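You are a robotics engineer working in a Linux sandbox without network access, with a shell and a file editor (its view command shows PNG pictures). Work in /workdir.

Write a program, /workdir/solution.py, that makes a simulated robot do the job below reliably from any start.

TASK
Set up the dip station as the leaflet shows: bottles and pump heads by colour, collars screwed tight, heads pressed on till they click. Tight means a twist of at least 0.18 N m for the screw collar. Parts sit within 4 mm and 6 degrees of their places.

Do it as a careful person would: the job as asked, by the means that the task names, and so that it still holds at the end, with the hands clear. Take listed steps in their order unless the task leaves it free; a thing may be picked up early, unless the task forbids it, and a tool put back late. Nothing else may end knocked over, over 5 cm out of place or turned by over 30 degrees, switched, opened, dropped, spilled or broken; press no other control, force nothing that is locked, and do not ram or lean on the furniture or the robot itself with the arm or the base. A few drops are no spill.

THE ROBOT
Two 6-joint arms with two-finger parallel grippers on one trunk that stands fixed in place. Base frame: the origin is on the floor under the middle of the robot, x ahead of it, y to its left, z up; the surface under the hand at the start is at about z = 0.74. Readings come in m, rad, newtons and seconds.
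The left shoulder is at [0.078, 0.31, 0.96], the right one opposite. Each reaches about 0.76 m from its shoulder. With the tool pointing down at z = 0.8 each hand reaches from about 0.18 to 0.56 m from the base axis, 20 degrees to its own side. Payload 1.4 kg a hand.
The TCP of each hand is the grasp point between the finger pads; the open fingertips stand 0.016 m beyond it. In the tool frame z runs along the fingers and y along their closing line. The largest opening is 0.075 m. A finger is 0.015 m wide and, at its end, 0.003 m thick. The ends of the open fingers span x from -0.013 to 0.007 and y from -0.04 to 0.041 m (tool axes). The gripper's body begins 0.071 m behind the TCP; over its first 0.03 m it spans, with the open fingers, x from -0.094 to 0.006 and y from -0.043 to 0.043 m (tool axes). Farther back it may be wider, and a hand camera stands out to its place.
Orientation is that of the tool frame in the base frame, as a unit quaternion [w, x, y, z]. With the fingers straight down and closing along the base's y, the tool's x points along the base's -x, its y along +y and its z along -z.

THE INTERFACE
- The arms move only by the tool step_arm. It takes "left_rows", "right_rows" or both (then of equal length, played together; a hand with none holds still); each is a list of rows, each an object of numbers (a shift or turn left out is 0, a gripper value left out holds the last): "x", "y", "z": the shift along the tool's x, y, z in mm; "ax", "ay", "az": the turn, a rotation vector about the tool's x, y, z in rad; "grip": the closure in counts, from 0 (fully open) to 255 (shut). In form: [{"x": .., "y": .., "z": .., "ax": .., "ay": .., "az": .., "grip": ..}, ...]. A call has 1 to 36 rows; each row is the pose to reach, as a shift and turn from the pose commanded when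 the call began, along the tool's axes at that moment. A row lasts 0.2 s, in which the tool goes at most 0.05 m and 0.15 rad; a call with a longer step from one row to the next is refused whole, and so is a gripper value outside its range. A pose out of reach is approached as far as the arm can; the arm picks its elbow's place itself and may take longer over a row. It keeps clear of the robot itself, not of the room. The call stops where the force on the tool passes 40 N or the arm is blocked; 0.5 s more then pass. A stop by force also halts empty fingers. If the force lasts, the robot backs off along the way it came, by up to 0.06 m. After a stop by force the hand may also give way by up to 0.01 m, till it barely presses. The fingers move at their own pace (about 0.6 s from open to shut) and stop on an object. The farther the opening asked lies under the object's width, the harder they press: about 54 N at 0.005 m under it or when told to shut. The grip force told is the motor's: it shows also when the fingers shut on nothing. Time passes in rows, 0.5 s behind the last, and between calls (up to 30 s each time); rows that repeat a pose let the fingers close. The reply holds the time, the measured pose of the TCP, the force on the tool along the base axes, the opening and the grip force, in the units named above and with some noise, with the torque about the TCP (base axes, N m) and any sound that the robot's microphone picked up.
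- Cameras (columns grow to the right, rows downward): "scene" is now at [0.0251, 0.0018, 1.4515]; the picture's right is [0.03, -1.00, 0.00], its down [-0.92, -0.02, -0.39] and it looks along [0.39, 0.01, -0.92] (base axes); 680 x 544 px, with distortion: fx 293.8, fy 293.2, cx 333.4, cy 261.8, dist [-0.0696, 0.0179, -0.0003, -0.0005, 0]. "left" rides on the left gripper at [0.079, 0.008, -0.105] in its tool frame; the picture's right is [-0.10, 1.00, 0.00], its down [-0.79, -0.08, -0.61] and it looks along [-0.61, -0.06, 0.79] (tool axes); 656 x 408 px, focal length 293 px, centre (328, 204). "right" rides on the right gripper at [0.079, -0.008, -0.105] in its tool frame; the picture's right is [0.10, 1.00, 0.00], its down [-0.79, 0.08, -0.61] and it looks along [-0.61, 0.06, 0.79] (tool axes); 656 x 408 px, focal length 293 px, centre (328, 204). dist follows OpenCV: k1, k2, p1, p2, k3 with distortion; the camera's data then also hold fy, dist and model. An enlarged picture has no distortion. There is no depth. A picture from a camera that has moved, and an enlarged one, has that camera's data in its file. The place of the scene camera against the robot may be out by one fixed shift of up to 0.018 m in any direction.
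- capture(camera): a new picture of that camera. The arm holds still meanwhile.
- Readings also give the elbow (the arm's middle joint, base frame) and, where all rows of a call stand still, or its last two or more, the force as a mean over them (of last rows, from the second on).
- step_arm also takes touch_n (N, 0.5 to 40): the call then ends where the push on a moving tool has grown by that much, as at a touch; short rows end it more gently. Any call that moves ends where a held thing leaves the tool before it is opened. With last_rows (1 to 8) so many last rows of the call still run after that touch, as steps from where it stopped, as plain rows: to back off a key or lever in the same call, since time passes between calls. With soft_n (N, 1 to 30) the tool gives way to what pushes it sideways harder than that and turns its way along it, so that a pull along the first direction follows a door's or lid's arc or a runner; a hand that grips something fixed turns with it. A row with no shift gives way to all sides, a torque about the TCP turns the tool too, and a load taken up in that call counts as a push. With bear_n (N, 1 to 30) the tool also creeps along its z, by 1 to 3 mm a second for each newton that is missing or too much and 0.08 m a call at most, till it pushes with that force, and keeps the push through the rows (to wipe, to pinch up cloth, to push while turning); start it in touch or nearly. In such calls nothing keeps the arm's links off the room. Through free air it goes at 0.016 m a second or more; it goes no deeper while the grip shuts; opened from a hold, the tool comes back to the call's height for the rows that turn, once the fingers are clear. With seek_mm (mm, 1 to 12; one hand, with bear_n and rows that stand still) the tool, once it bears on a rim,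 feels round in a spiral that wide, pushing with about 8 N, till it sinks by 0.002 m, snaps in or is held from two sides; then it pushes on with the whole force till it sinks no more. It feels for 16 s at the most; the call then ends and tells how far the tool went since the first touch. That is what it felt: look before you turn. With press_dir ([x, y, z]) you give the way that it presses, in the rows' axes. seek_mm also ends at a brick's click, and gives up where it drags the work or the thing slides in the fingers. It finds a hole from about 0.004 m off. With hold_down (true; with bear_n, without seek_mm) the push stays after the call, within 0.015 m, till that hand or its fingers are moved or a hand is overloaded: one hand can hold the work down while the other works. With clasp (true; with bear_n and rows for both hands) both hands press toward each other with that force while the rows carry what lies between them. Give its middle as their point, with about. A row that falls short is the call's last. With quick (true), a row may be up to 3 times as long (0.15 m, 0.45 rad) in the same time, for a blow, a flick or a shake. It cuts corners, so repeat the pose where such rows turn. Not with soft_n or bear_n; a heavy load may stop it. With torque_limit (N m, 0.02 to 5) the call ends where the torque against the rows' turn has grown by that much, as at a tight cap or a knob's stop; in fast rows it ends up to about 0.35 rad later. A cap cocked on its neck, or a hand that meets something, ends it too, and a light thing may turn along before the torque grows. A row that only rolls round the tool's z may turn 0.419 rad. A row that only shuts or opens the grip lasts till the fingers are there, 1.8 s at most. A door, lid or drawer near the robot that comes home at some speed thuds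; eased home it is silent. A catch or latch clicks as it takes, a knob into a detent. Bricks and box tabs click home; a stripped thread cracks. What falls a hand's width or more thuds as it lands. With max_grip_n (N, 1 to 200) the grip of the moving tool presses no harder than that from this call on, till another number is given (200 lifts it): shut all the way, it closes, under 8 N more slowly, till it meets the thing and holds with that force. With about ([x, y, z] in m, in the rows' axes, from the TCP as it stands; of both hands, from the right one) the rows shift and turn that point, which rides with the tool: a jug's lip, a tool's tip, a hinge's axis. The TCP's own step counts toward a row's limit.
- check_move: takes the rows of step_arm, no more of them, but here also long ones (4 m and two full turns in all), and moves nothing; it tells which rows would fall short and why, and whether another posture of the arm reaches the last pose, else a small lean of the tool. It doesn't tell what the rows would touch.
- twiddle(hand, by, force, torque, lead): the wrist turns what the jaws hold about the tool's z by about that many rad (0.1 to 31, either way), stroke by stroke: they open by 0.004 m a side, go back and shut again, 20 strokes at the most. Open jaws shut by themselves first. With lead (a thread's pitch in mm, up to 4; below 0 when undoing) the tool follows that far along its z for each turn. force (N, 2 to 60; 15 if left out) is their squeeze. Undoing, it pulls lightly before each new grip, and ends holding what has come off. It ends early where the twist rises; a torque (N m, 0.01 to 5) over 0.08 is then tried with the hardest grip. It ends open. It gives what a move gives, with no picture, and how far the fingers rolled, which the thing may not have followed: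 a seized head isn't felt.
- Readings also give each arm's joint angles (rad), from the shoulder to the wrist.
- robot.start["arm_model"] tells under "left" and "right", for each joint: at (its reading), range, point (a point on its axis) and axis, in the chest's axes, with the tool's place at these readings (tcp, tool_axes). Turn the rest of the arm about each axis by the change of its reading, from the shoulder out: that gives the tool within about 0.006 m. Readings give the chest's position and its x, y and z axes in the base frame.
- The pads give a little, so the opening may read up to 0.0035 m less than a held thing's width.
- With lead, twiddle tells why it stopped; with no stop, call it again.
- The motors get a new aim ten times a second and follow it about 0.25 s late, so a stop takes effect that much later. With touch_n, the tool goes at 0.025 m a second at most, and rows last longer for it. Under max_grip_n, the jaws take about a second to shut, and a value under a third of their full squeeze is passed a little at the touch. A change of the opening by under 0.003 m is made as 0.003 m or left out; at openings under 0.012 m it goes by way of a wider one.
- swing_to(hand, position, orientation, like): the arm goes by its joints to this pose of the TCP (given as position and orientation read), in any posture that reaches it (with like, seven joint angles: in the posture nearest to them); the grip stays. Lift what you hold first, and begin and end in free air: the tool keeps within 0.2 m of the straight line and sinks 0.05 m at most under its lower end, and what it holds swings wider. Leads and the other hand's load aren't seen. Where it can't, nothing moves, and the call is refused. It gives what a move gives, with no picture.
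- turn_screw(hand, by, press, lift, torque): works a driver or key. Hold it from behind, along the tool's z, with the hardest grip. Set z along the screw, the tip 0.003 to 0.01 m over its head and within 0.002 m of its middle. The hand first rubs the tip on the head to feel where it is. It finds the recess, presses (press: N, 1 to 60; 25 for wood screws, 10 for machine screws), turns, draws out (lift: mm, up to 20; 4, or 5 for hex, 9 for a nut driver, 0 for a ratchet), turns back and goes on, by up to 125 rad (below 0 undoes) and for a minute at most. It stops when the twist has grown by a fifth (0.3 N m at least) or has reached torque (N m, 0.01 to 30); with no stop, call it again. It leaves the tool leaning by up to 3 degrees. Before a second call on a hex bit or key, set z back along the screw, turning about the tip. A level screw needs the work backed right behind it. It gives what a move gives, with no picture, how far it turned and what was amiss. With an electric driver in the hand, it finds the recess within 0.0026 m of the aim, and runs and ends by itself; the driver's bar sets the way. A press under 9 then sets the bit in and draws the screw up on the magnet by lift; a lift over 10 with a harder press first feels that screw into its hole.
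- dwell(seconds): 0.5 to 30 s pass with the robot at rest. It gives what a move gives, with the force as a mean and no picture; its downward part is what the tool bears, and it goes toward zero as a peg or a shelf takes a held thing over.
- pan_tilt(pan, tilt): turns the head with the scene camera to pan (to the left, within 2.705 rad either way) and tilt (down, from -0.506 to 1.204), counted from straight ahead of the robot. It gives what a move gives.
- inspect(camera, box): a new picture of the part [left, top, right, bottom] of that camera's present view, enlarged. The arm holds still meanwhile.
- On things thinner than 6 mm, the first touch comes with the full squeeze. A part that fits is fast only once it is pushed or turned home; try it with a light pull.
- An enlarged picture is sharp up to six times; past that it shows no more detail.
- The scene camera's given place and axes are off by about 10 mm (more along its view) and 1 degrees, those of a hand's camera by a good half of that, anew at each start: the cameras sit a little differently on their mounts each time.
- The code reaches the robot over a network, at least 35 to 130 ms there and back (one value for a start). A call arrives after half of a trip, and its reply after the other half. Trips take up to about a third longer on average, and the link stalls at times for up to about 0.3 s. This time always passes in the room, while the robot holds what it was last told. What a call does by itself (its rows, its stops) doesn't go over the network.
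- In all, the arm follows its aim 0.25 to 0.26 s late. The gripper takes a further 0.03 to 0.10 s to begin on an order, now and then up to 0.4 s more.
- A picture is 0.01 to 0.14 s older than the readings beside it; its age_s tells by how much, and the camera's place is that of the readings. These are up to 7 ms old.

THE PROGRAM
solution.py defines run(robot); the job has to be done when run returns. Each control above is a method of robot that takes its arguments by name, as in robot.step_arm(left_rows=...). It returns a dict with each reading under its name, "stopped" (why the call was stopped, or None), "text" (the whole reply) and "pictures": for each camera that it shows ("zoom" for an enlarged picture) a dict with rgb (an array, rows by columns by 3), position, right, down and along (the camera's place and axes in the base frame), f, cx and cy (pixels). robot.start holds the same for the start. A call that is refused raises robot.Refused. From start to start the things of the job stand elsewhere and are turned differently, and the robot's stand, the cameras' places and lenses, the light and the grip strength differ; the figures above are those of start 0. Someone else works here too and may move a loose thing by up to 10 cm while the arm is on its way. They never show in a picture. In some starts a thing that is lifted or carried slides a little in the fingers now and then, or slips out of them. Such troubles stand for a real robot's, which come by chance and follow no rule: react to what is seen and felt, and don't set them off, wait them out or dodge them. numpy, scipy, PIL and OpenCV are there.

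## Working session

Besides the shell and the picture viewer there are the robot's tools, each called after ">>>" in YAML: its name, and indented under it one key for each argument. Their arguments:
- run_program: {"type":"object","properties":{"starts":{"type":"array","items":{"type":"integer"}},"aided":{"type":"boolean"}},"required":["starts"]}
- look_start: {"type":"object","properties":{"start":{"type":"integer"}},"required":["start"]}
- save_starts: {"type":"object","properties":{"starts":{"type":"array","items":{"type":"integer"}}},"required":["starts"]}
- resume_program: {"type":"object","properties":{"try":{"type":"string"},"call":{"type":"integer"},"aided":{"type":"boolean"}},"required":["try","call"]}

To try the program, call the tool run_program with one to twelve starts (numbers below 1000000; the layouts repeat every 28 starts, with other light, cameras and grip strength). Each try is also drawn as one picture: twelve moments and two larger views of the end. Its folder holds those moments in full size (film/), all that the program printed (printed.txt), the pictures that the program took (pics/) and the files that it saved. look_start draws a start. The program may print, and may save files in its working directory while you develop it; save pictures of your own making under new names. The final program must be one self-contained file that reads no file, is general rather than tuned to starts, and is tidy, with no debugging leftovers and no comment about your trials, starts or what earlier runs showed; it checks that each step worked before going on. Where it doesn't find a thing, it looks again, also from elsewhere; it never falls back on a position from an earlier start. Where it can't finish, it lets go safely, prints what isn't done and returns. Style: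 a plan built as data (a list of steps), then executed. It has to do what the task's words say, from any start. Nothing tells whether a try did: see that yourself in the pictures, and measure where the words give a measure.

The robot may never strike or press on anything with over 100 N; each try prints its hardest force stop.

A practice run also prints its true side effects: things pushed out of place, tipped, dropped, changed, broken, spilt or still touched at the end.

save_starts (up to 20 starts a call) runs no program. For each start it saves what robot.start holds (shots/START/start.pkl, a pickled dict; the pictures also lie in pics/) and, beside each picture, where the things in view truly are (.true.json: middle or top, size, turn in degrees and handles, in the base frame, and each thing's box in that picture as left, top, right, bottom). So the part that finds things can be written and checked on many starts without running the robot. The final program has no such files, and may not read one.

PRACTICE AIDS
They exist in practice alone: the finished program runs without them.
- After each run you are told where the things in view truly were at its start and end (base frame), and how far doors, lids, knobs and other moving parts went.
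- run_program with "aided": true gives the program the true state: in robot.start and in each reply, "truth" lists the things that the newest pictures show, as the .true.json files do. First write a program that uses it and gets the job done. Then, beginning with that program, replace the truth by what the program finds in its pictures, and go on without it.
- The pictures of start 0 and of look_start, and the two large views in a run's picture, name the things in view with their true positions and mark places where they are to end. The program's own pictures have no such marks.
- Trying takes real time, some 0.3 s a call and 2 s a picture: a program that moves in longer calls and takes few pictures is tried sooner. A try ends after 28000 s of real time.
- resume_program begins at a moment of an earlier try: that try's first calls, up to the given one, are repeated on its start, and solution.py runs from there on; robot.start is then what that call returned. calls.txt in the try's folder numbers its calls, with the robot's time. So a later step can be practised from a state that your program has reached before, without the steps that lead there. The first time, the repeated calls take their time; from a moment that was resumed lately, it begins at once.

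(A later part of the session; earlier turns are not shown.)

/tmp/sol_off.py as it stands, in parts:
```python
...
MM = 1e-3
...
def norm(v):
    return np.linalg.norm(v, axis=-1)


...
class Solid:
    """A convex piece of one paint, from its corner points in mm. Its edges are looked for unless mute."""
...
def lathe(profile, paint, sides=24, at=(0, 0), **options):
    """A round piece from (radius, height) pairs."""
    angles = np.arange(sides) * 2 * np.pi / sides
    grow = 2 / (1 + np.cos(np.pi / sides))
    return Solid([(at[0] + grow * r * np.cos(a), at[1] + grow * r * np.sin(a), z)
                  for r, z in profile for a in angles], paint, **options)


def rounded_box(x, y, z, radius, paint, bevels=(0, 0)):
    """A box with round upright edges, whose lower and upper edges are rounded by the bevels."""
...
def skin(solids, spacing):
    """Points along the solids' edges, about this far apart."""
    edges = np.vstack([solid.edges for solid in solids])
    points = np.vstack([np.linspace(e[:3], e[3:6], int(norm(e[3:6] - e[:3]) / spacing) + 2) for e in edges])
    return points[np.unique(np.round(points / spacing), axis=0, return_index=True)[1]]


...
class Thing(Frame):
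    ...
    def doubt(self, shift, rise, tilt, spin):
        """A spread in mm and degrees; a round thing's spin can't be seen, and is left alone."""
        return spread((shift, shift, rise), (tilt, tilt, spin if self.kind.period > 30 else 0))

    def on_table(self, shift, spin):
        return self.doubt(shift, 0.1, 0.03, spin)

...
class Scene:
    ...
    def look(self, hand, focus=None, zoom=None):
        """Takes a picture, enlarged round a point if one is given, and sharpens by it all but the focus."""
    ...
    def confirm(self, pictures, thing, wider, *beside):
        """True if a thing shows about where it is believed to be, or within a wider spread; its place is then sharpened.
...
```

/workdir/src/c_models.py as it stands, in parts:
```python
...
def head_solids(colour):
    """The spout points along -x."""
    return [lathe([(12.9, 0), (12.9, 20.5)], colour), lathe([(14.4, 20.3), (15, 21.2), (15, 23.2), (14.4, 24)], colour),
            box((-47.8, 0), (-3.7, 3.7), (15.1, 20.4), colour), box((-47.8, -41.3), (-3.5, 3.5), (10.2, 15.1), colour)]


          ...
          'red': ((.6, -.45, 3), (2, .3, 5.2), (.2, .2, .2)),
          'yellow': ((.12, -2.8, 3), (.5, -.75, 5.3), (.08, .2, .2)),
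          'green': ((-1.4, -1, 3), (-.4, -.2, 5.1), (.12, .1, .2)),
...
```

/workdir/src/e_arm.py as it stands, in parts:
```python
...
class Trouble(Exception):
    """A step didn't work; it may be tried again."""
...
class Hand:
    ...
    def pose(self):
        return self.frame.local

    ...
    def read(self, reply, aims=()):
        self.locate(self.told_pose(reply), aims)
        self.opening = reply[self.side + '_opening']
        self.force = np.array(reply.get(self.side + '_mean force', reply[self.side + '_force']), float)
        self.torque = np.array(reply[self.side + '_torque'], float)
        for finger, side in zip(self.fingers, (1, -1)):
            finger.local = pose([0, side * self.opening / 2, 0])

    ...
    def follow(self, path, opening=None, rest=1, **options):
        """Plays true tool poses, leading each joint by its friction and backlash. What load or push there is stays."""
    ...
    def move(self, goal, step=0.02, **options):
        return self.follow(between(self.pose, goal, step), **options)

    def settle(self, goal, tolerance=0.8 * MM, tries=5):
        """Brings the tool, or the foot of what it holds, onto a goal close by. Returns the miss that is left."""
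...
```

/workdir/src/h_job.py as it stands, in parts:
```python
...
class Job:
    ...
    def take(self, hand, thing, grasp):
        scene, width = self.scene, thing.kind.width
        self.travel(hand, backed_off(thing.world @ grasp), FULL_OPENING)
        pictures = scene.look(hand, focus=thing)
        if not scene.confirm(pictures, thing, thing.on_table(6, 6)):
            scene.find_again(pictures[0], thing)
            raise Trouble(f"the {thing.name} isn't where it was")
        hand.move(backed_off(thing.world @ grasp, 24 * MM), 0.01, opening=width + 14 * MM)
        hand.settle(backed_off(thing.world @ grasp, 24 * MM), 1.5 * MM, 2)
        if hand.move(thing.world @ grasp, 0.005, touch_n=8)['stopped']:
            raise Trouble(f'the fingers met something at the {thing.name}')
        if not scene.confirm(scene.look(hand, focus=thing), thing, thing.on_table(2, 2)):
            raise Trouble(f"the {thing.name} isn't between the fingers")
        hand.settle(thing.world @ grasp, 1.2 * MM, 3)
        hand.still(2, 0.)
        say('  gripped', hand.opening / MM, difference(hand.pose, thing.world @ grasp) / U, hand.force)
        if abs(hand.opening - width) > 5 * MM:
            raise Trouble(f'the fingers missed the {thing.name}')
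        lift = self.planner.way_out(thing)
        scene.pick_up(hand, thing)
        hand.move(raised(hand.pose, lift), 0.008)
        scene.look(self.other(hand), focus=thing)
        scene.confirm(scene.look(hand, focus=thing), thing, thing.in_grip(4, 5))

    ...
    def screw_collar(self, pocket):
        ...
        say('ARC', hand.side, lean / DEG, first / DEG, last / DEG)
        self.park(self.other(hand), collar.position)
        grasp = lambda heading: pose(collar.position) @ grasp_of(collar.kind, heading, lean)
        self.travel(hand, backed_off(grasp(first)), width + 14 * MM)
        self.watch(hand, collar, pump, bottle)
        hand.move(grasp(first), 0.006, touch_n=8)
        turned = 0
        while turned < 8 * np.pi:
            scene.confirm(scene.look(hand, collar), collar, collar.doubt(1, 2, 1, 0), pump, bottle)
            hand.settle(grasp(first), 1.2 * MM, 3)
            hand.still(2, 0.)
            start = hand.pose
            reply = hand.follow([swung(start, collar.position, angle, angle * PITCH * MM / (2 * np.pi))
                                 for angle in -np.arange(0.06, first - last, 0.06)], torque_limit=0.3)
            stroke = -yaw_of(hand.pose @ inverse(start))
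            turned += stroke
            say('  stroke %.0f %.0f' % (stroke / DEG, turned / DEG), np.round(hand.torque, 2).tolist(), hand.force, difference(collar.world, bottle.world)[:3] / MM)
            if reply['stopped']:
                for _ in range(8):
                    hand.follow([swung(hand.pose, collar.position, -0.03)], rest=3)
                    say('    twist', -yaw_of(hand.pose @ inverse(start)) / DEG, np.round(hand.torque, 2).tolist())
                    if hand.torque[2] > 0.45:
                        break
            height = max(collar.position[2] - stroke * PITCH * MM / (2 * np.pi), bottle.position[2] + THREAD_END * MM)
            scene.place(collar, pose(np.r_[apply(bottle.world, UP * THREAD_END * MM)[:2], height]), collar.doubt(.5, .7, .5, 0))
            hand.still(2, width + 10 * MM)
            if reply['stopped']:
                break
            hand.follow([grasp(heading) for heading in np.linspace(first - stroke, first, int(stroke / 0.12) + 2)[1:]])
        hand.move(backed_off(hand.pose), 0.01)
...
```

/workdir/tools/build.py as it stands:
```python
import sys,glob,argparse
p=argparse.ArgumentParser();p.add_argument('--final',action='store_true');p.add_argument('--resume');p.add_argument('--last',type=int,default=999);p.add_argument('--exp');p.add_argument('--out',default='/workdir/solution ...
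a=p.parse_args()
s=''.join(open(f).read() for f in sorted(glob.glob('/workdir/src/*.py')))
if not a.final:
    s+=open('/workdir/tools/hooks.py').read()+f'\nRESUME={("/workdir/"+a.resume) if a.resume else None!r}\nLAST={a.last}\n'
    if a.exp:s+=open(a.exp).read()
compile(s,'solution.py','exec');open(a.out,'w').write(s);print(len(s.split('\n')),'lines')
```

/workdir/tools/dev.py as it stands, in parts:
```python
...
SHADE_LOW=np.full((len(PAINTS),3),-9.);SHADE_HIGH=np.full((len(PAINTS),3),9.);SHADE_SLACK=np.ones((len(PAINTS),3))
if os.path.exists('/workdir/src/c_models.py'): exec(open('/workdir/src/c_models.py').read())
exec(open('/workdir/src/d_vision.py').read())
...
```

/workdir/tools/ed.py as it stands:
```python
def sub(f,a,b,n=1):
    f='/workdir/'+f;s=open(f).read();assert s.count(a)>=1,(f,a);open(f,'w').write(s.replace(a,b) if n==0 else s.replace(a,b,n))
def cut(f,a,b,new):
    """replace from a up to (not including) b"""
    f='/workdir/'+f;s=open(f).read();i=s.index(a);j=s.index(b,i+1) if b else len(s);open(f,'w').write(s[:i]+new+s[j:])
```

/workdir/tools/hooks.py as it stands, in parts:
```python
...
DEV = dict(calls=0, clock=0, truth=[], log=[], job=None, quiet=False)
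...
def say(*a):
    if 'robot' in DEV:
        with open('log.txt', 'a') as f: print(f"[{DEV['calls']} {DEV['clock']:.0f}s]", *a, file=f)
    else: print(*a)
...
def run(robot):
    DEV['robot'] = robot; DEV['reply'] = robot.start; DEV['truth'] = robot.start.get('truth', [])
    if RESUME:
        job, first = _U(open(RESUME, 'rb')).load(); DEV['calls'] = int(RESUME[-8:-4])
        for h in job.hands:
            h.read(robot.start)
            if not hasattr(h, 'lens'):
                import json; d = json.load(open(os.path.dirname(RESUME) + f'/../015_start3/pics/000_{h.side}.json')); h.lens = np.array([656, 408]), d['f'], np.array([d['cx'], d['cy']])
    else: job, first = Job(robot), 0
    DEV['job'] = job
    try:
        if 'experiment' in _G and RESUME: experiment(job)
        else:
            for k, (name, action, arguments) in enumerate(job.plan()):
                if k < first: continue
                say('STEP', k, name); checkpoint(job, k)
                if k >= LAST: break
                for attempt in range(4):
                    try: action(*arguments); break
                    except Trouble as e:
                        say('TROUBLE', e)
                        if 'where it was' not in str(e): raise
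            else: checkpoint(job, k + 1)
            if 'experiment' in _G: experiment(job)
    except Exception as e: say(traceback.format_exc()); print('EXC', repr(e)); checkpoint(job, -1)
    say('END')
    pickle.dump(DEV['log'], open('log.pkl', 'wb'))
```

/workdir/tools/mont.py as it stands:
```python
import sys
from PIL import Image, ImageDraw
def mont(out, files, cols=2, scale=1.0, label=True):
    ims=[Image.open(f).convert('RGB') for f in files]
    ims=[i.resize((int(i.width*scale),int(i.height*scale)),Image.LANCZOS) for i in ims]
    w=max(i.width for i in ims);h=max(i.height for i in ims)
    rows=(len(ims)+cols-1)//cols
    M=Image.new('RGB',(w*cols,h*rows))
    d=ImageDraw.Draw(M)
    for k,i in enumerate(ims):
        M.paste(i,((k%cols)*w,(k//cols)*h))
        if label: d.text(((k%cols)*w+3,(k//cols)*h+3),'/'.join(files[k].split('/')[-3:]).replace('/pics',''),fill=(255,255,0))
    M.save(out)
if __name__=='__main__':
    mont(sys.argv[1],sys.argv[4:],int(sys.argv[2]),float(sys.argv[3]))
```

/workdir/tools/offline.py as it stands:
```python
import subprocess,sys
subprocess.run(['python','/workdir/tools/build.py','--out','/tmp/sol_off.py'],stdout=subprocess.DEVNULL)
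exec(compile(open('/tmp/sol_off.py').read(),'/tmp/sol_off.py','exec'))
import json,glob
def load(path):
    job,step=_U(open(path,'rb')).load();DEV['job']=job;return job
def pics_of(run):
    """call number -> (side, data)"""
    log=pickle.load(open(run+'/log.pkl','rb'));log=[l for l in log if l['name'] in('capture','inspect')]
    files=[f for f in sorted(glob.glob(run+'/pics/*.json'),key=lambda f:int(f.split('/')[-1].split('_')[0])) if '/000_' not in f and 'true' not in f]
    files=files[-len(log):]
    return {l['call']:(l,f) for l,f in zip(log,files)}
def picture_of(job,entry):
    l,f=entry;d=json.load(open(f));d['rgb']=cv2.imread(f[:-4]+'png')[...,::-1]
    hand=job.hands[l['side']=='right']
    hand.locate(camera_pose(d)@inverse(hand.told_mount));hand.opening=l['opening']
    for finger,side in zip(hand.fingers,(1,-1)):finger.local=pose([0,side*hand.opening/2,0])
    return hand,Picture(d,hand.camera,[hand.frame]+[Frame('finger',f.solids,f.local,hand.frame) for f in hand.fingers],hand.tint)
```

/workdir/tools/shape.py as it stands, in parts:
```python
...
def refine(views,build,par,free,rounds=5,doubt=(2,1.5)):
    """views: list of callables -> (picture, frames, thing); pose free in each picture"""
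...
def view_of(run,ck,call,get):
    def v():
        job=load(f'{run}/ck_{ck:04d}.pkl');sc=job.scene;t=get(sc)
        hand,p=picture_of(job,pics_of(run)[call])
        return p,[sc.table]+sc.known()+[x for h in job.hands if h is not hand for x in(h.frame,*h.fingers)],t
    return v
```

```bash
cd /workdir; sed -n '/^\[480/,/^\[506/p' runs/022_start3/log.txt | grep -v twist | cut -c1-170 | head -30; python - <<'E'
import pickle,numpy as np
np.set_printoptions(precision=1,suppress=True,linewidth=200)
L=pickle.load(open('/workdir/runs/022_start3/log.pkl','rb'))
for l in L:
    if l['name']=='step_arm' and (373<l['call']<380 or 483<l['call']<496 or l['call']>500):print(l['call'],'%.1f'%(l['opening']*1e3),l['pose'][:3,3]*1e3,l['force'],(l['aim']-l['angles'])*1e3)
E
ls runs/022_start3/ov_04[89]* runs/022_start3/ov_05*
```

```text
[480 747s]   stroke 68 683 [0.04, 0.09, 0.07] [-3.3  1.6  1.3] [  0.1  -0.1 110.9]
[483 751s]   look left  0.84 937 [ 0.1  0.2 -0.5 -0.1  0.1  0.2]  0.3s
[483 751s]   confirm collar True 0.74 54 w0.84 m1.00  moved [-0.1  0.   0.1 -0.  -0.1  0. ] err [ 0.1 -0.1  1. ] yaw -3.6 tilt 0
[486 758s]    robot: left stopped in row 19 (left hand): the torque grew by the amount asked; the commanded pose is now the measured one 
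[486 758s]   stroke 59 742 [0.23, 0.02, 0.01] [ 0.3 -1.4  3.4] [  0.1  -0.1 110.4]
[497 773s]   look left  0.79 914 [ 0.9 -0.9 -0.5 -0.1  0.2 -0.1]  0.5s
[498 773s]   look right zoom 0.81 911 [ 2.   0.1 -0.3  0.1 -0.2  0.1]  0.7s
[498 773s]   confirm collar True 0.85 121 w0.83 m1.00  moved [ 0.2 -0.2 -0.   0.1  0.   0. ] err [ 0.4 -0.3  0.6] yaw 1.4 tilt 0
[498 773s] TIGHT [  0.4  -0.3 110.   -0.   -0.    1.3]
[498 773s] STEP 12 collar
[498 773s] HOP collar right lean 50 True [610.  -96.4 862.1]
[500 779s]   look left  0.71 503 [ 1.  -0.3  0.6 -0.2 -0.1 -0. ]  0.3s
[502 782s]   look right  0.86 1069 [ 1.2  0.6  0.4 -0.  -0.3 -0.1]  0.4s
[502 782s]   confirm collar True 0.93 67 w0.81 m0.99  moved [-0. -0. -0.  0. -0. -0.] err [-0.5 -0.3  0.3] yaw 0.4 tilt 0
[506 789s]    robot: right stopped in row 6 (right hand): TOUCH 
374 37.1 [606.9  68.1 873.6] [-0.8  1.3 -1.5] [ -3.2  -7.6   9.9 -17.2   5.8  -0.8]
375 37.1 [602.3  74.9 869.3] [-2.8  1.1 -1.2] [ 2.7 -1.6  1.  -1.   2.5  1. ]
376 37.1 [603.5  76.5 869.9] [ 1.9 -1.7  0.2] [  5.1  -8.9   6.4 -13.8  29.6  18.6]
377 37.1 [603.4  77.  869.9] [ 0.3 -2.5 -0.3] [ 5.2 -5.1 -3.5 -5.3 21.  22.3]
378 37.1 [603.2  77.7 869.8] [ 2.2 -3.8  0.6] [ 5.1 -5.  -3.3 -6.3 19.8 16.1]
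379 47.0 [603.3  76.9 869.8] [ 0.5 -0.7 -0.4] [ 0.5 -4.8 -3.3 -4.1 -5.9 -5.6]
484 47.2 [603.5 -13.3 871.9] [ 3.  -2.5 -0.1] [ -3.5 -18.   21.8 -21.4   9.9  -6.2]
485 37.0 [602.4 -12.7 873.7] [ 0.   0.5 -1.4] [ -3.5  -9.5  13.2 -23.3   9.   -4.1]
486 37.0 [603.6  -3.5 869. ] [ 0.3 -1.4  3.4] [ 2.7 -1.6  1.  -1.   2.5  1. ]
487 37.0 [604.5  -1.6 868.3] [-1.7  0.3  4. ] [  5.   12.6 -17.2  27.2  33.7  31.1]
488 37.0 [604.5  -1.5 869.4] [-5.2  1.5  2.6] [ 6.6 11.8 -7.6 15.9 23.6 17.9]
489 37.0 [605.   -1.1 869.5] [-5.5  1.2  2.3] [ 3.   6.5 -0.7 10.4 11.   9.3]
490 37.0 [605.5  -0.8 869.6] [-6.2  0.7  2. ] [ 2.9  5.6  1.   9.  10.8 13. ]
491 36.8 [605.5  -0.4 869.7] [-6.2  1.3  2.6] [ 3.9  5.8  3.   3.6 14.7 16.5]
492 36.5 [605.1   0.6 870. ] [-5.3  1.4  2.4] [ 0.2  7.5 -0.9  5.4 -0.1  2.7]
493 36.1 [605.5   1.6 869.9] [-5.3  1.6  2.1] [-0.5  1.6  8.7 -0.9 -3.5 -6.2]
494 35.8 [605.8   2.7 869.4] [-5.8  1.6  3.5] [ 0.5  6.3 -3.5 11.5  1.9  0.3]
495 47.7 [605.2   2.6 868.2] [-1.5 -0.1  1.7] [  0.5   5.4  -5.7  11.5  -4.  -13.8]
501 75.0 [ 478.5 -224.5  779. ] [-0.5 -0.2  1.1] [ 10.8  -7.1  -0.  -16.1  11.6  18.5]
503 51.9 [ 495.3 -218.5  766.9] [-2.   0.2  0.9] [ 7.3 -3.5 -3.  -9.4 -3.   4.6]
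504 51.9 [ 495.4 -216.6  767.3] [ 0.7 -0.9 -1.8] [  4.  -17.5  -1.8  -1.  -13.1 -10.1]
505 51.9 [ 497.7 -214.6  772.4] [ 1.1  0.8 -1.4] [  0.5  -6.8  -0.5  10.1 -13.8 -12.5]
506 51.9 [ 511.4 -211.   754.8] [-1.8 -0.7  3.5] [ 2.7  1.6 -1.   1.   1.1 -1. ]
runs/022_start3/ov_0483_l.jpg
runs/022_start3/ov_0498_l.jpg
runs/022_start3/ov_0498_r.jpg
runs/022_start3/ov_0500_l.jpg
runs/022_start3/ov_0502_r.jpg
```

```bash
cd /workdir; python - <<'E'
exec(open('tools/ed.py').read())
sub('src/h_job.py',"""        if hand.move(thing.world @ grasp, 0.005, touch_n=8)['stopped']:
""","""        hand.move(thing.world @ grasp, 0.005, touch_n=8)
        if norm(hand.pose[:3, 3] - (thing.world @ grasp)[:3, 3]) > 9 * MM:
""")
sub('src/h_job.py',"""                for _ in range(8):
                    hand.follow([swung""","""                for _ in range(5):
                    hand.follow([swung""")
sub('src/h_job.py',"hand.torque[2] > 0.45","hand.torque[2] > 0.4")
sub('src/h_job.py',"""            scene.confirm(scene.look(hand, collar), collar, collar.doubt(1, 2, 1, 0), pump, bottle)
""","""            if turned < 1:
                scene.confirm(scene.look(hand, collar), collar, collar.doubt(1, 2, 1, 0), pump, bottle)
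""")
sub('src/h_job.py',"hand.settle(grasp(first), 1.2 * MM, 3)","hand.settle(grasp(first), 1.8 * MM, 3)")
sub('src/h_job.py',"np.arange(0.06, first - last, 0.06)","np.arange(0.08, first - last, 0.08)")
E
ls runs/022_start3/ck*; python tools/build.py --resume runs/022_start3/ck_0498.pkl --last 15
```

```text
runs/022_start3/ck_0316.pkl
runs/022_start3/ck_0382.pkl
runs/022_start3/ck_0412.pkl
runs/022_start3/ck_0498.pkl
runs/022_start3/ck_0506.pkl
1637 lines
```

>>> resume_program:
  try: "022_start3"
  call: 498
  aided: true

```text
start 3: the program ran to its end; ended at 935 s after 85 calls; force stops 0; side effects: none; picture: runs/023_start3/film.png
truly, at the start (base frame, m): drip pan middle [0.405, 0.263, 0.752], turned -78.0 degrees; red dip bottle middle [0.645, 0.315, 0.801], turned -88.0 degrees; pump middle [0.628, -0.24, 0.826], turned -90.0 degrees; yellow dip bottle middle [0.535, 0.241, 0.801], turned -68.0 degrees; pump middle [0.628, -0.3, 0.826], turned -90.0 degrees; green dip bottle middle [0.499, 0.411, 0.801], turned -95.0 degrees; pump middle [0.628, -0.36, 0.826], turned -90.0 degrees; screw collar middle [0.525, -0.2, 0.749], turned -119.0 degrees; red pump head middle [0.329, -0.181, 0.752], turned 167.0 degrees; screw collar middle [0.495, -0.274, 0.749], turned -79.0 degrees; yellow pump head middle [0.441, -0.348, 0.752], turned -146.0 degrees; screw collar middle [0.539, -0.37, 0.749], turned -53.0 degrees; green pump head middle [0.342, -0.038, 0.752], turned -168.0 degrees
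truly, at the end (base frame, m): drip pan middle [0.539, 0.0, 0.758], turned -90.0 degrees; red dip bottle middle [0.608, 0.085, 0.807], turned -90.0 degrees; pump middle [0.607, 0.085, 0.834], turned -56.0 degrees; yellow dip bottle middle [0.608, 0.0, 0.807], turned -90.0 degrees; pump middle [0.608, 0.0, 0.834], turned -74.0 degrees; green dip bottle middle [0.608, -0.085, 0.807], turned -90.0 degrees; pump middle [0.608, -0.086, 0.834], turned -33.0 degrees; screw collar middle [0.608, -0.085, 0.865], turned -130.0 degrees; red pump head middle [0.329, -0.181, 0.752], turned 167.0 degrees; screw collar middle [0.608, 0.0, 0.865], turned -41.0 degrees; yellow pump head middle [0.441, -0.349, 0.752], turned -145.0 degrees; screw collar middle [0.608, 0.085, 0.865], turned 26.0 degrees; green pump head middle [0.342, -0.038, 0.752], turned -168.0 degrees
EXC Trouble("the yellow head isn't between the fingers")
```

```bash
cd /workdir; grep -v "look\|found\|confirm" runs/023_start3/log.txt | cut -c1-250 | tail -130
```

```text
[498 0s] STEP 12 collar
[498 0s] HOP collar right lean 50 True [610.  -96.4 862.1]
[505 787s]    robot: right stopped in row 6 (right hand): TOUCH 
[508 790s]   gripped 36.5 [ 0.5  1.1  0.6 -0.  -0.3  0.1] [ 0.7 -0.1  0.3]
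[514 798s]   line up [-0.4 -1.7  3.3 -0.2 -0.2 -0.1]
[517 800s]   line up [ 0.6 -0.2 -2.6 -0.2  0.  -0.1]
[518 803s]   lowered [-1.   0.4 -1.3  0.   0.4 -0.2] [-0.4  0.   0.1]
[519 806s]   lowered [-1.   3.1 -1.8  0.5  0.4  0.5] [-1.9 -0.1  1.1]
[520 807s]    robot: right stopped in row 3 (right hand): TOUCH 
[520 807s]   lowered [ 2.8  3.6 13.1  0.6 -0.7  0.4] [-1.9 -0.9  0.5]
[525 811s] HUNG [  0.4   0.4 116.1  -0.2  -0.1 -89.4]
[525 811s] STEP 13 screw
[525 811s] ARC right 50.0 70.0 -29.999999999999996
[532 828s]   stroke 96 96 [-0.01, -0.02, 0.03] [-2.9 -2.8 -0.5] [  0.4   0.3 116.1]
[537 840s]   stroke 96 191 [0.03, 0.02, 0.06] [-2.8 -1.5  3.6] [  0.1   0.1 115.3]
[543 853s]   stroke 96 288 [-0.06, -0.1, 0.05] [-1.8 -0.8  3.2] [  0.1   0.1 114.5]
[547 865s]   stroke 96 383 [-0.04, 0.01, 0.1] [-4.1 -2.   1.6] [  0.1   0.1 113.7]
[551 876s]   stroke 96 479 [-0.02, -0.02, 0.05] [-4.1 -2.2  0.4] [  0.1   0.1 112.9]
[557 890s]   stroke 96 575 [0.01, -0.01, 0.02] [-3.4 -2.7  0.7] [  0.1   0.1 112.1]
[563 903s]   stroke 96 670 [0.03, 0.08, 0.04] [-3.  -1.3 -0.3] [  0.1   0.1 111.3]
[568 915s]    robot: right stopped in row 18 (right hand): the torque grew by the amount asked; the commanded pose is now the measured one 
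[568 915s]   stroke 73 743 [0.1, 0.04, -0.15] [1.4 0.5 3. ] [  0.1   0.1 110.5]
[569 916s]     twist 72.60545958066048 [0.07, -0.01, 0.04]
[570 918s]     twist 73.73591055445598 [0.08, -0.04, 0.12]
[571 919s]     twist 74.66407952496587 [0.16, 0.07, 0.32]
[572 920s]     twist 76.5661606027634 [0.18, 0.07, 0.37]
[573 922s]     twist 78.1644412802656 [0.25, 0.09, 0.56]
[577 925s] TIGHT [  0.2   0.3 110.1  -0.1  -0.1 -88.5]
[577 925s] STEP 14 head
[577 925s] HOP yellow head right lean 50 True [612.7 -11.4 900.3]
[583 935s] TROUBLE the yellow head isn't between the fingers
[583 935s] Traceback (most recent call last):
  File "solution.py", line 1625, in run
    try: action(*arguments); break
         ~~~~~~^^^^^^^^^^^^
  File "solution.py", line 1489, in put_head
    hand, _ = self.fetch(head, Place(over(-SOCKET * MM), (SOCKET + 10) * MM))
              ~~~~~~~~~~^^^^^^^^^^^^^^^^^^^^^^^^^^^^^^^^^^^^^^^^^^^^^^^^^^^^^
  File "solution.py", line 1394, in fetch
    self.take(hand, thing, hop.grasp)
    ~~~~~~~~~^^^^^^^^^^^^^^^^^^^^^^^^
  File "solution.py", line 1334, in take
    raise Trouble(f"the {thing.name} isn't between the fingers")
<run_path>.Trouble: the yellow head isn't between the fingers

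[583 935s] END
```

```bash
cd /workdir; sed -n '/STEP 14/,/TROUBLE/p' runs/023_start3/log.txt | cut -c1-170; grep -h "confirm collar" runs/023_start3/log.txt | cut -c1-170 | tail -4; python tools/mont.py /tmp/m.png 2 0.6 runs/023_start3/ov_058[0-3]_r.jpg; ls runs/023_start3/pics | tail -5
```

```text
[577 925s] STEP 14 head
[577 925s] HOP yellow head right lean 50 True [612.7 -11.4 900.3]
[579 931s]   look right  0.92 388 [ 0.7  0.2  0.4 -0.  -0.2  0.2]  0.1s
[579 931s]   confirm yellow head True 0.81 79 w0.78 m0.82  moved [ 0. -0.  0. -0. -0. -0.] err [-0.5 -1.3  0.1] yaw 1.0 tilt 0
[583 935s]   look right  0.95 335 [0.6 0.5 0.9 0.1 0.  0.2]  0.1s
[583 935s]   confirm yellow head False 0.44 56 w0.46 m0.72  moved [0. 0. 0. 0. 0. 0.] err [-0.5 -0.3  0.1] yaw 0.0 tilt 0
[583 935s] TROUBLE the yellow head isn't between the fingers
[525 811s]   confirm collar True 0.89 127 w0.89 m1.00  moved [-3.1 -4.1  0.1 -0.2  0.1  0. ] err [-0.2  0.1  0.6] yaw -7.5 tilt 0
[528 816s]   confirm collar True 0.92 129 w0.88 m1.00  moved [-0.1 -0.1  0.  -0.1  0.1 -0. ] err [-0.2  0.   0.6] yaw -7.5 tilt 0
[530 820s]   confirm collar True 0.75 52 w0.85 m0.98  moved [ 0.1 -0.1 -0.   0.  -0.  -0. ] err [-0.2 -0.   0.6] yaw -7.5 tilt 0
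[577 925s]   confirm collar True 0.77 103 w0.80 m1.00  moved [ 0.   0.2  0.1 -0.1  0.   0. ] err [ 0.6 -0.1  0.6] yaw -3.6 tilt 0
631_zoom.png
633_right.json
633_right.png
637_right.json
637_right.png
```

View /tmp/m.png

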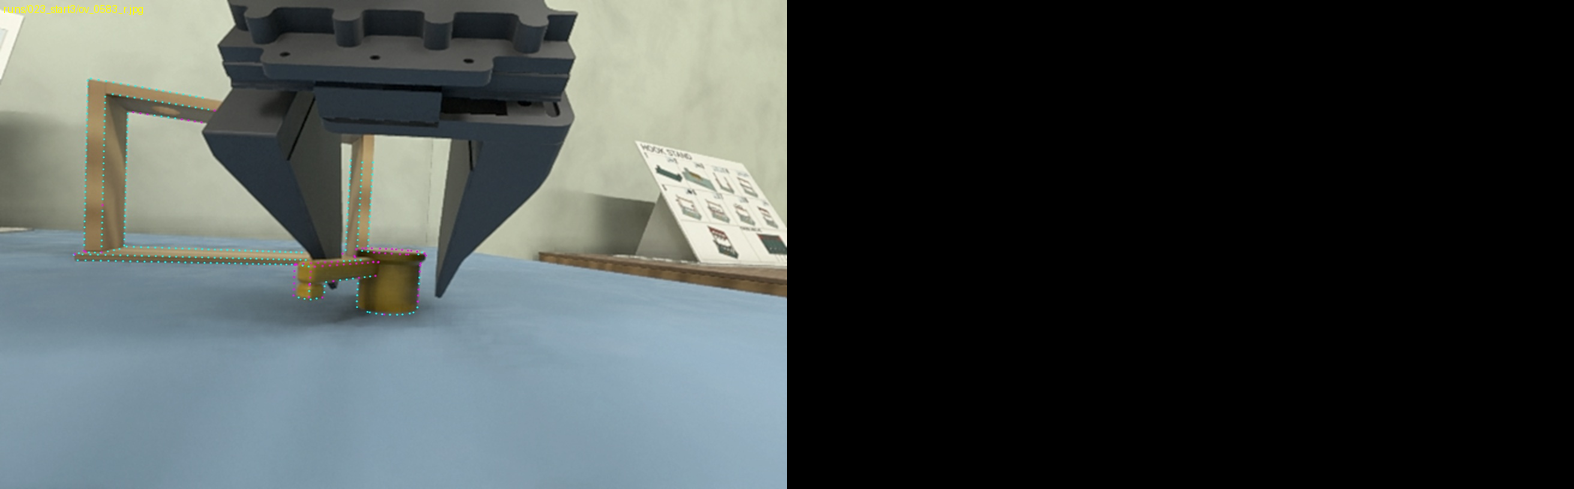

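```bash
cd /workdir; cat tools/shape.py; python - <<'E'
import cv2,numpy as np
a=cv2.imread('/workdir/runs/023_start3/pics/637_right.png')[::-1,::-1];b=cv2.imread('/workdir/runs/023_start3/pics/633_right.png')[::-1,::-1]
o=cv2.imread('/workdir/runs/023_start3/ov_0583_r.jpg')
A=cv2.resize(a[190:280,230:390],None,fx=5,fy=5,interpolation=cv2.INTER_CUBIC);O=cv2.resize(o[380:560,460:780],None,fx=2.5,fy=2.5,interpolation=cv2.INTER_CUBIC)
cv2.imwrite('/tmp/m.png',np.hstack([(255*(A/255.)**.7).astype(np.uint8),O]))
for p in [(235,325),(235,300),(214,320),(224,275),(238,258),(250,340)]:
    c=np.log(a[p][::-1]+10.);print(p,a[p][::-1],np.round([c[0]-c[1],c[2]-c[1],c.mean()],2))
E
```

```text
exec(open('/workdir/tools/offline.py').read())
_init=Solid.__init__
def _i2(s,points,*a,**k):_init(s,points,*a,**k);s.given=np.asarray(points,float)*MM
Solid.__init__=_i2
def refine(views,build,par,free,rounds=5,doubt=(2,1.5)):
    """views: list of callables -> (picture, frames, thing); pose free in each picture"""
    poses={}
    for r in range(rounds):
        S=build(par);maps=[]
        for k in free:
            T=build({**par,k:par[k]+.01});maps.append([np.linalg.lstsq(np.c_[a.given,np.ones(len(a.given))],(b.given-a.given)/.01,rcond=None)[0] for a,b in zip(S,T)])
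        H=np.eye(len(free))/1.5**2;g=np.zeros(len(free));sup=[]
        for i,v in enumerate(views):
            p,frames,t=v();t.solids=S;t.local=poses.get(i,t.local)
            f=Fit([p],frames,[t],[t],spread(*doubt)*(1 if r<2 else .5));poses[i]=t.local;sup.append(f.support()[0])
            e=outline(p,frames,[t]);J=edge_jacobian(p,e,[t]);W=max(4,int(1.5*MM*p.f/norm(t.position-p.frame.position)))
            o,w=edge_candidates(p,e,W);blur=W/3*(1 if r<2 else .6)
            near=w*np.exp(-.5*(o/blur)**2);sh=near/(near.sum(1,keepdims=True)+.1)
            loc=np.c_[apply(inverse(t.world),e['points']),np.ones(len(J))]
            K=np.array([np.sum(J[:,:3]*(np.einsum('ni,nij->nj',loc,np.array(m)[e['piece']])@t.world[:3,:3].T),1) for m in maps]).T
            A=np.c_[J,K];N=(A.T*sh.sum(1))@A/2;b=A.T@(sh*o).sum(1)/2;N[:6,:6]+=np.linalg.inv(spread(5,5)**2)
            X=N[6:,:6]@np.linalg.inv(N[:6,:6]);H+=N[6:,6:]-X@N[:6,6:];g+=b[6:]-X@b[:6]
        d=np.linalg.solve(H,g)
        for k,x in zip(free,d):par[k]+=x*1.3
        print(r,' '.join('%.2f'%s for s in sup),{k:round(float(par[k]),2) for k in free})
    print('sd',dict(zip(free,np.sqrt(np.diag(np.linalg.inv(H))).round(2).tolist())))
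    ims=[]
    for i,v in enumerate(views):
        p,frames,t=v();t.solids=S;t.local=poses[i];im=draw(p,frames,[t],g=.6)
        px=(p.size-1-p.project(apply(t.world,t.skin))[0])*2;lo=np.maximum(px.min(0)-20,0).astype(int);hi=(px.max(0)+20).astype(int)
        im=im[lo[1]:hi[1],lo[0]:hi[0]];ims.append(cv2.resize(im,None,fx=700/len(im),fy=700/len(im),interpolation=cv2.INTER_AREA))
    return ims
def view_of(run,ck,call,get):
    def v():
        job=load(f'{run}/ck_{ck:04d}.pkl');sc=job.scene;t=get(sc)
        hand,p=picture_of(job,pics_of(run)[call])
        return p,[sc.table]+sc.known()+[x for h in job.hands if h is not hand for x in(h.frame,*h.fingers)],t
    return v
(235, 325) [86 70 27] [ 0.18 -0.77  4.19]
(235, 300) [45 40 25] [ 0.1  -0.36  3.82]
(214, 320) [61 49 14] [ 0.19 -0.9   3.84]
(224, 275) [67 57 20] [ 0.14 -0.8   3.98]
(238, 258) [112  88  30] [ 0.22 -0.9   4.36]
(250, 340) [57 48 23] [ 0.14 -0.56  3.92]
```

View /tmp/m.png

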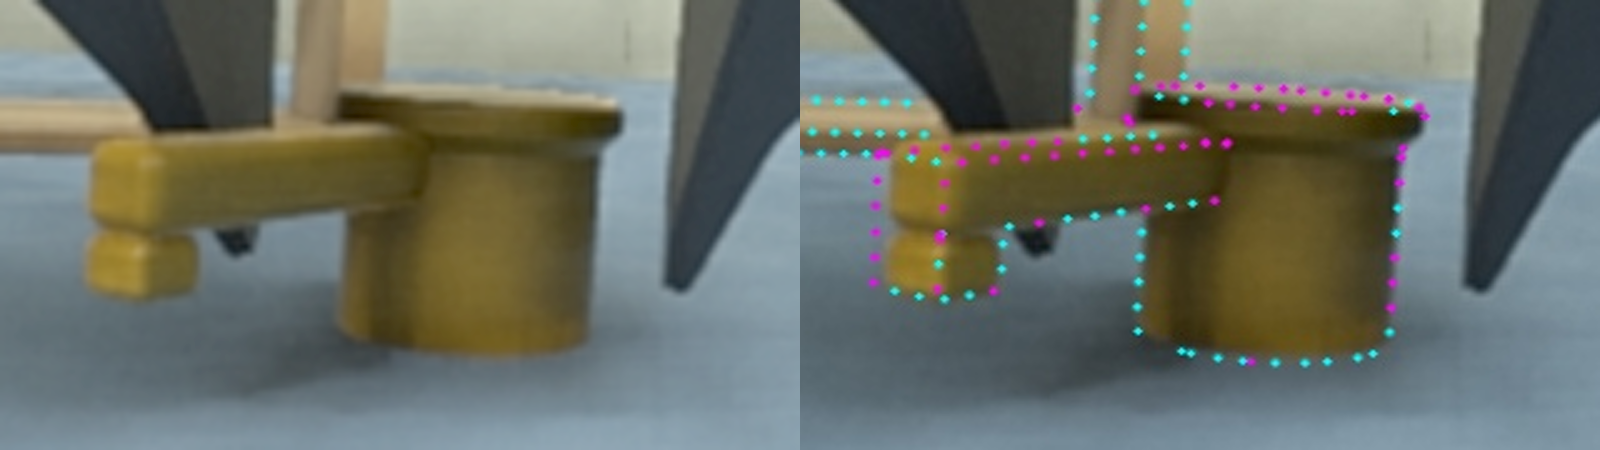

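```bash
cd /workdir; cat > /tmp/b.py <<'E'
exec(open('/workdir/tools/shape.py').read())
def rb(x,y,z,r,c):
    s=np.radians([0,45,90]);pts=[]
    for sx,cx in((-1,x[0]+r),(1,x[1]-r)):
      for sy,cy in((-1,y[0]+r),(1,y[1]-r)):
        for sz,cz in((-1,z[0]+r),(1,z[1]-r)):
          for a,b in [(a,b) for a in np.radians([0,30,60,90]) for b in np.radians([0,30,60])]+[(0,np.pi/2)]:
            pts.append((cx+sx*r*np.cos(a)*np.cos(b),cy+sy*r*np.sin(a)*np.cos(b),cz+sz*r*np.sin(b)))
    return Solid(pts,c)
def build(p,c='yellow'):
    return [lathe([(p['r'],0),(p['r'],21)],c),lathe([(p['R']-.7,p['c0']),(p['R'],p['c0']+.8),(p['R'],p['c1']-.8),(p['R']-.7,p['c1'])],c),
      rb((-p['L'],0),(-p['w'],p['w']),(p['s0'],p['s1']),1.4,c),rb((-p['L'],-p['n']),(-p['w2'],p['w2']),(p['n0'],p['s0']+.3),1.3,c)]
par=dict(r=12.9,R=15,c0=20.5,c1=24,L=47.8,w=3.8,s0=15,s1=21,n=41,w2=3.6,n0=10)
run='/workdir/runs/023_start3'
views=[view_of(run,583,c,lambda sc:sc.heads['yellow']) for c in (579,583)]
ims=refine(views,build,par,list(par),doubt=(1.5,.7))
cv2.imwrite('/tmp/m.png',np.hstack([cv2.resize(i,None,fx=.6,fy=.6) for i in ims]))
E
python /tmp/b.py | tail -2
```

```text
4 0.88 0.70 {'r': 12.68, 'R': 14.77, 'c0': 20.57, 'c1': 23.84, 'L': 47.27, 'w': 3.37, 's0': 13.55, 's1': 20.4, 'n': 40.51, 'w2': 3.24, 'n0': 8.08}
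sd {'r': 0.28, 'R': 0.42, 'c0': 0.4, 'c1': 0.42, 'L': 1.01, 'w': 0.48, 's0': 0.35, 's1': 0.41, 'n': 1.14, 'w2': 0.58, 'n0': 0.43}
```

View /tmp/m.png

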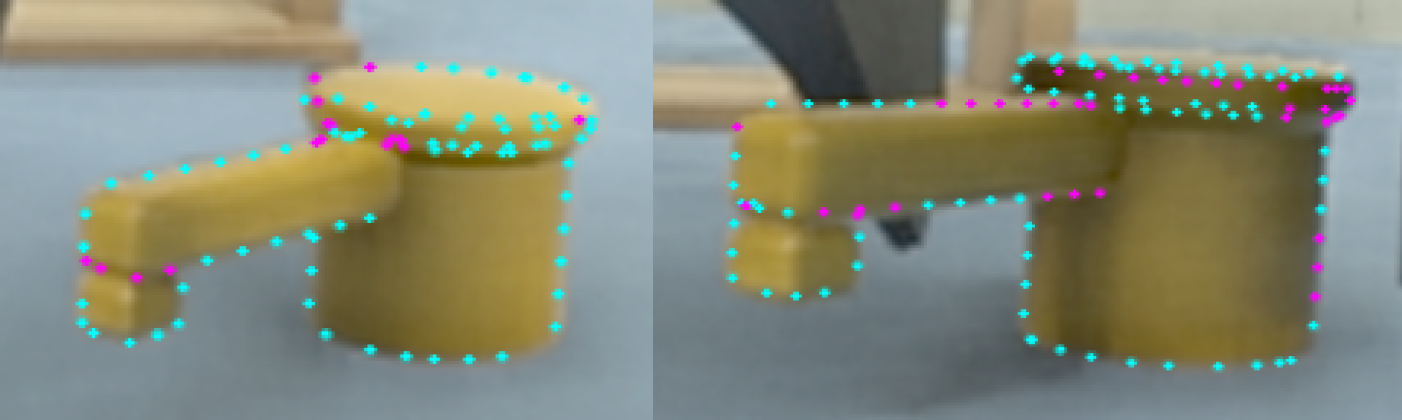

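```bash
cd /workdir; python - <<'E'
exec(open('tools/ed.py').read())
cut('src/c_models.py',"    return [lathe([(12.9, 0), (12.9, 20.5)], colour)","RACK = ","""    cap = [(14, 20.5), (14.7, 20.8), (15, 21.5), (15, 23), (14.7, 23.7), (14, 24)]
    return [lathe([(12.9, 0), (12.9, 21)], colour), lathe(cap, colour),
            rounded_box((-47.8, 0), (-3.5, 3.5), (14, 20.8), 1.3, colour, bevels=(1.2, 1.2)),
            rounded_box((-47.8, -41), (-3.4, 3.4), (8.7, 14.3), 1.3, colour, bevels=(1.2, 1.2))]


""")
sub('src/c_models.py',"(.5, -.75, 5.3)","(.5, -.65, 5.3)")
sub('src/h_job.py',"""        if not scene.confirm(scene.look(hand, focus=thing), thing, thing.on_table(2, 2)):
            raise Trouble(f"the {thing.name} isn't between the fingers")
""","""        scene.confirm(scene.look(hand, focus=thing), thing, thing.on_table(2, 2))
""")
sub('tools/hooks.py',"    else: job, first = Job(robot), 0\n","""        for c, t in job.scene.heads.items(): t.solids = head_solids(c); t.skin = skin(t.solids, 9 * MM)
        say('TRUTH', [(t['name'][:12], np.round(t['centre'], 3).tolist(), t['yaw']) for t in DEV['truth'] if t['centre'][2] > .85])
    else: job, first = Job(robot), 0
""")
E
python tools/build.py --resume runs/023_start3/ck_0577.pkl --last 15
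```

```text
1640 lines
```

>>> resume_program:
  try: "023_start3"
  call: 577
  aided: true

```text
start 3: the program ran to its end; ended at 984 s after 55 calls; force stops 1, the hardest at 48 N; side effects: none; picture: runs/024_start3/film.png
truly, at the start (base frame, m): drip pan middle [0.405, 0.263, 0.752], turned -78.0 degrees; red dip bottle middle [0.645, 0.315, 0.801], turned -88.0 degrees; pump middle [0.628, -0.24, 0.826], turned -90.0 degrees; yellow dip bottle middle [0.535, 0.241, 0.801], turned -68.0 degrees; pump middle [0.628, -0.3, 0.826], turned -90.0 degrees; green dip bottle middle [0.499, 0.411, 0.801], turned -95.0 degrees; pump middle [0.628, -0.36, 0.826], turned -90.0 degrees; screw collar middle [0.525, -0.2, 0.749], turned -119.0 degrees; red pump head middle [0.329, -0.181, 0.752], turned 167.0 degrees; screw collar middle [0.495, -0.274, 0.749], turned -79.0 degrees; yellow pump head middle [0.441, -0.348, 0.752], turned -146.0 degrees; screw collar middle [0.539, -0.37, 0.749], turned -53.0 degrees; green pump head middle [0.342, -0.038, 0.752], turned -168.0 degrees
truly, at the end (base frame, m): drip pan middle [0.539, 0.0, 0.758], turned -90.0 degrees; red dip bottle middle [0.608, 0.085, 0.807], turned -90.0 degrees; pump middle [0.607, 0.085, 0.834], turned -56.0 degrees; yellow dip bottle middle [0.684, 0.079, 0.764], turned 20.0 degrees; pump middle [0.674, 0.104, 0.763], turned 20.0 degrees; green dip bottle middle [0.608, -0.085, 0.807], turned -90.0 degrees; pump middle [0.608, -0.086, 0.834], turned -33.0 degrees; screw collar middle [0.608, -0.085, 0.865], turned -130.0 degrees; red pump head middle [0.329, -0.181, 0.752], turned 167.0 degrees; screw collar middle [0.664, 0.133, 0.764], turned 20.0 degrees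; yellow pump head middle [0.646, 0.177, 0.78], turned 17.0 degrees; screw collar middle [0.608, 0.085, 0.865], turned 26.0 degrees; green pump head middle [0.342, -0.038, 0.752], turned -168.0 degrees; leaflet middle [0.818, 0.174, 0.873], turned -81.0 degrees
```

```bash
cd /workdir; grep -v "look\|found" runs/024_start3/log.txt | cut -c1-250 | tail -70
```

```text
[577 0s] TRUTH [('screw collar', [0.608, -0.085, 0.865], -130.0), ('screw collar', [0.608, 0.0, 0.865], -41.0), ('screw collar', [0.608, 0.085, 0.865], 26.0), ('leaflet', [0.809, 0.17, 0.873], -82.0)]
[577 0s] STEP 14 head
[577 0s] HOP yellow head right lean 50 True [612.7 -11.4 900.3]
[579 930s]   confirm yellow head True 0.88 80 w0.84 m0.87  moved [ 0. -0.  0.  0.  0. -0.] err [-0.5 -1.3 -0.4] yaw 1.0 tilt 0
[583 934s]   confirm yellow head True 0.57 65 w0.66 m0.79 WIDE 0.65 75 w0.75 m0.80 moved [ 1.  -0.8  0.   0.   0.  -1.3] err [ 0.9 -0.8 -0.3] yaw -0.3 tilt 0
[587 938s]   gripped 28.6 [-0.7  0.4 -1.5  0.3  0.2 -0.6] [-0.1  0.   1.2]
[590 940s]   confirm yellow head True 0.72 78 w0.71 m0.85  moved [ 1.2 -0.7 -0.1  0.5  1.1  3.9] err [ 1.2 -1.2  0.2] yaw -0.4 tilt 0
[593 947s]   confirm yellow head True 0.60 143 w0.73 m0.86  moved [-0.6 -0.3  0.3  0.1 -0.6  0.7] err [ 1.1 -0.   0.7] yaw -0.7 tilt 1
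[593 947s]   line up [ 0.7 -1.7  6.7  0.2 -0.4  0.3]
[601 953s]   confirm yellow head True 0.59 141 w0.73 m0.86  moved [-0.9 -0.4  0.3  0.1 -0.3 -0. ] err [1.3 0.3 0.2] yaw 0.4 tilt 1
[601 953s]   line up [ 3.   0.6  4.2  0.2 -0.6  0.4]
[609 960s]   confirm yellow head True 0.61 144 w0.82 m0.85  moved [-0.6 -0.3  0.1 -0.  -0.2  0.1] err [1.2 0.9 0.2] yaw 0.3 tilt 1
[609 960s]   line up [ 1.8  0.1  1.1  0.1 -0.3  0.3]
[615 967s]    robot: right stopped in row 7 (right hand): TOUCH 
[615 967s]   lowered [ 1.2  1.3 19.1  0.3 -0.5 -0.1] [-1.4 -0.4  0.7]
[617 967s]   confirm yellow head True 0.59 141 w0.80 m0.85  moved [-0.8 -0.3  0.2  0.1 -0.1  0. ] err [0.5 0.8 0. ] yaw -0.2 tilt 1
[617 967s] ON [ 1.1  0.9 -2.   0.2 -0.5 -0.2]
[618 970s]   press [  2.5   1.6 -10.7   0.1  -0.4  -0.2] [-5.  -2.5 12.2] [0.04, -0.07, 0.0] [-1.9 18.3 20.2 68.  -0.1 -0.7]
[620 970s]   confirm yellow head True 0.61 144 w0.79 m0.84  moved [-1.1 -0.4  0.2  0.  -0.2  0. ] err [-0.4 -0.1 -0.4] yaw -0.3 tilt 2
[621 973s]    robot: right  ['heard: snap']
[621 973s]   press [ -0.3  -0.3 -26.6  -0.2   0.5  -0.2] [-9.2 -5.  24.2] [0.05, -0.08, -0.04] [ -1.7  33.4  19.3 133.5  -2.    0.8]
[623 973s]   confirm yellow head False 0.29 68 w0.11 m0.84  moved [0. 0. 0. 0. 0. 0.] err [ -5.   -2.3 -15.5] yaw -0.2 tilt 2
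[624 976s]    robot: right stopped in row 4 (right hand): the force on the tool passed its limit at 48 N (the readings are from after the stop); the commanded pose is now the measured one ['stops so far: 1, the hardest at 48 N']
[624 976s]   press [  4.7   2.3 -12.1   0.8  -1.5  -0.3] [-15.5  -7.5  36.2] [0.08, -0.02, -0.03] [-0.7 -1.6  1.  -1.   2.1  1. ]
[626 976s]   confirm yellow head True 0.57 138 w0.73 m0.83  moved [-0.2 -0.2 -0.1  0.   0.2 -0.1] err [ 0.2 -0.2  0. ] yaw -0.4 tilt 2
[626 976s] KEYS ['stopped', 'text', 'clock', 'left_position', 'left_orientation', 'left_force', 'left_mean force', 'left_torque', 'left_opening', 'left_gripper_force', 'left_joint angles', 'left_elbow', 'right_position', 'right_orientation', 'right_f
[627 980s]    robot: right  ['stops so far: 1, the hardest at 48 N']
[628 981s]    robot: right  ['heard: thud', 'stops so far: 1, the hardest at 48 N']
[629 982s]    robot: right  ['stops so far: 1, the hardest at 48 N']
[630 984s]    robot: right  ['stops so far: 1, the hardest at 48 N']
[632 984s]   confirm yellow head False 0.00 0 w0.00 m0.00  moved [0. 0. 0. 0. 0. 0.] err [ -17.2 -156.6  132.2] yaw -107.2 tilt 91
[632 984s] HEAD [ 36.7  19.6 -10.   -0.    0.   -0.2]
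[632 984s] STEP 15 head
[632 984s] END
```

```bash
cd /workdir; sed -n '/^\[615/,/^\[626.*confirm/p' runs/024_start3/log.txt | cut -c1-150 | grep look; python - <<'E'
import pickle,numpy as np
np.set_printoptions(precision=1,suppress=True,linewidth=200)
L=pickle.load(open('/workdir/runs/024_start3/log.pkl','rb'))
for l in L:
    if l['name']=='step_arm' and 614<l['call']<628:print(l['call'],l['pose'][:3,3]*1e3,l['force'],l['angles']*1e3,(l['aim']-l['angles'])*1e3)
E
python tools/mont.py /tmp/m.png 3 0.45 runs/024_start3/ov_06{17,20,23}_l.jpg runs/024_start3/ov_06{17,20,23}_r.jpg
```

```text
[616 967s]   look right  0.81 509 [ 0.8  0.1 -1.2 -0.2  0.1 -0.1]  0.3s
[617 967s]   look left zoom 0.87 779 [-0.7 -0.1  0.2 -0.  -0.1  0.1]  0.3s
[619 970s]   look right  0.74 490 [ 2.8  0.7  4.2  0.4 -0.5 -0.1]  0.3s
[620 970s]   look left zoom 0.74 717 [ 1.  -0.2  0.5 -0.   0.   0.1] ['yellow bottle', 'collar', 'pump'] 0.4s
[622 973s]   look right  0.10 87 [ 0.6  0.   0.9  0.  -0.1  0. ] ['station', 'red bottle', 'yellow bottle', 'green bottle', 'collar', 'collar', 'colla
[623 973s]   look left zoom 0.77 840 [ 0.   0.2  0.8 -0.  -0.1  0.1] ['yellow bottle', 'collar'] 0.4s
[625 976s]   look right  0.73 507 [ 1.4  0.9  2.4 -0.   0.1 -0. ] ['collar'] 0.3s
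[626 976s]   look left zoom 0.74 748 [ 0.8 -0.2  0.2 -0.   0.1  0.1] ['yellow bottle', 'collar', 'pump'] 0.4s
615 [605.  -13.9 925.8] [-1.4 -0.4  0.7] [504.2 869.1 771.8 674.9  68.3  74.5] [-1.9  1.6  1.  -1.   1.7 -0.7]
618 [606.6 -13.3 916. ] [-5.  -2.5 12.2] [504.2 886.8 775.3 654.9  68.3  74.4] [-1.9 18.3 20.2 68.  -0.1 -0.7]
621 [604.3 -14.9 900.2] [-9.2 -5.  24.2] [503.9 906.1 799.1 638.3  68.3  72.8] [ -1.7  33.4  19.3 133.5  -2.    0.8]
624 [608.7 -12.7 914.3] [-15.5  -7.5  36.2] [503.6 888.8 797.2 618.9  68.3  73.6] [-0.7 -1.6  1.  -1.   2.1  1. ]
627 [ 631.8   -0.1 1002.5] [ 1.2  1.1 -2.6] [503.6 816.6 733.5 533.4  68.3  73.6] [ -0.7 -33.   -3.9 -64.8   7.5   1.4]
```

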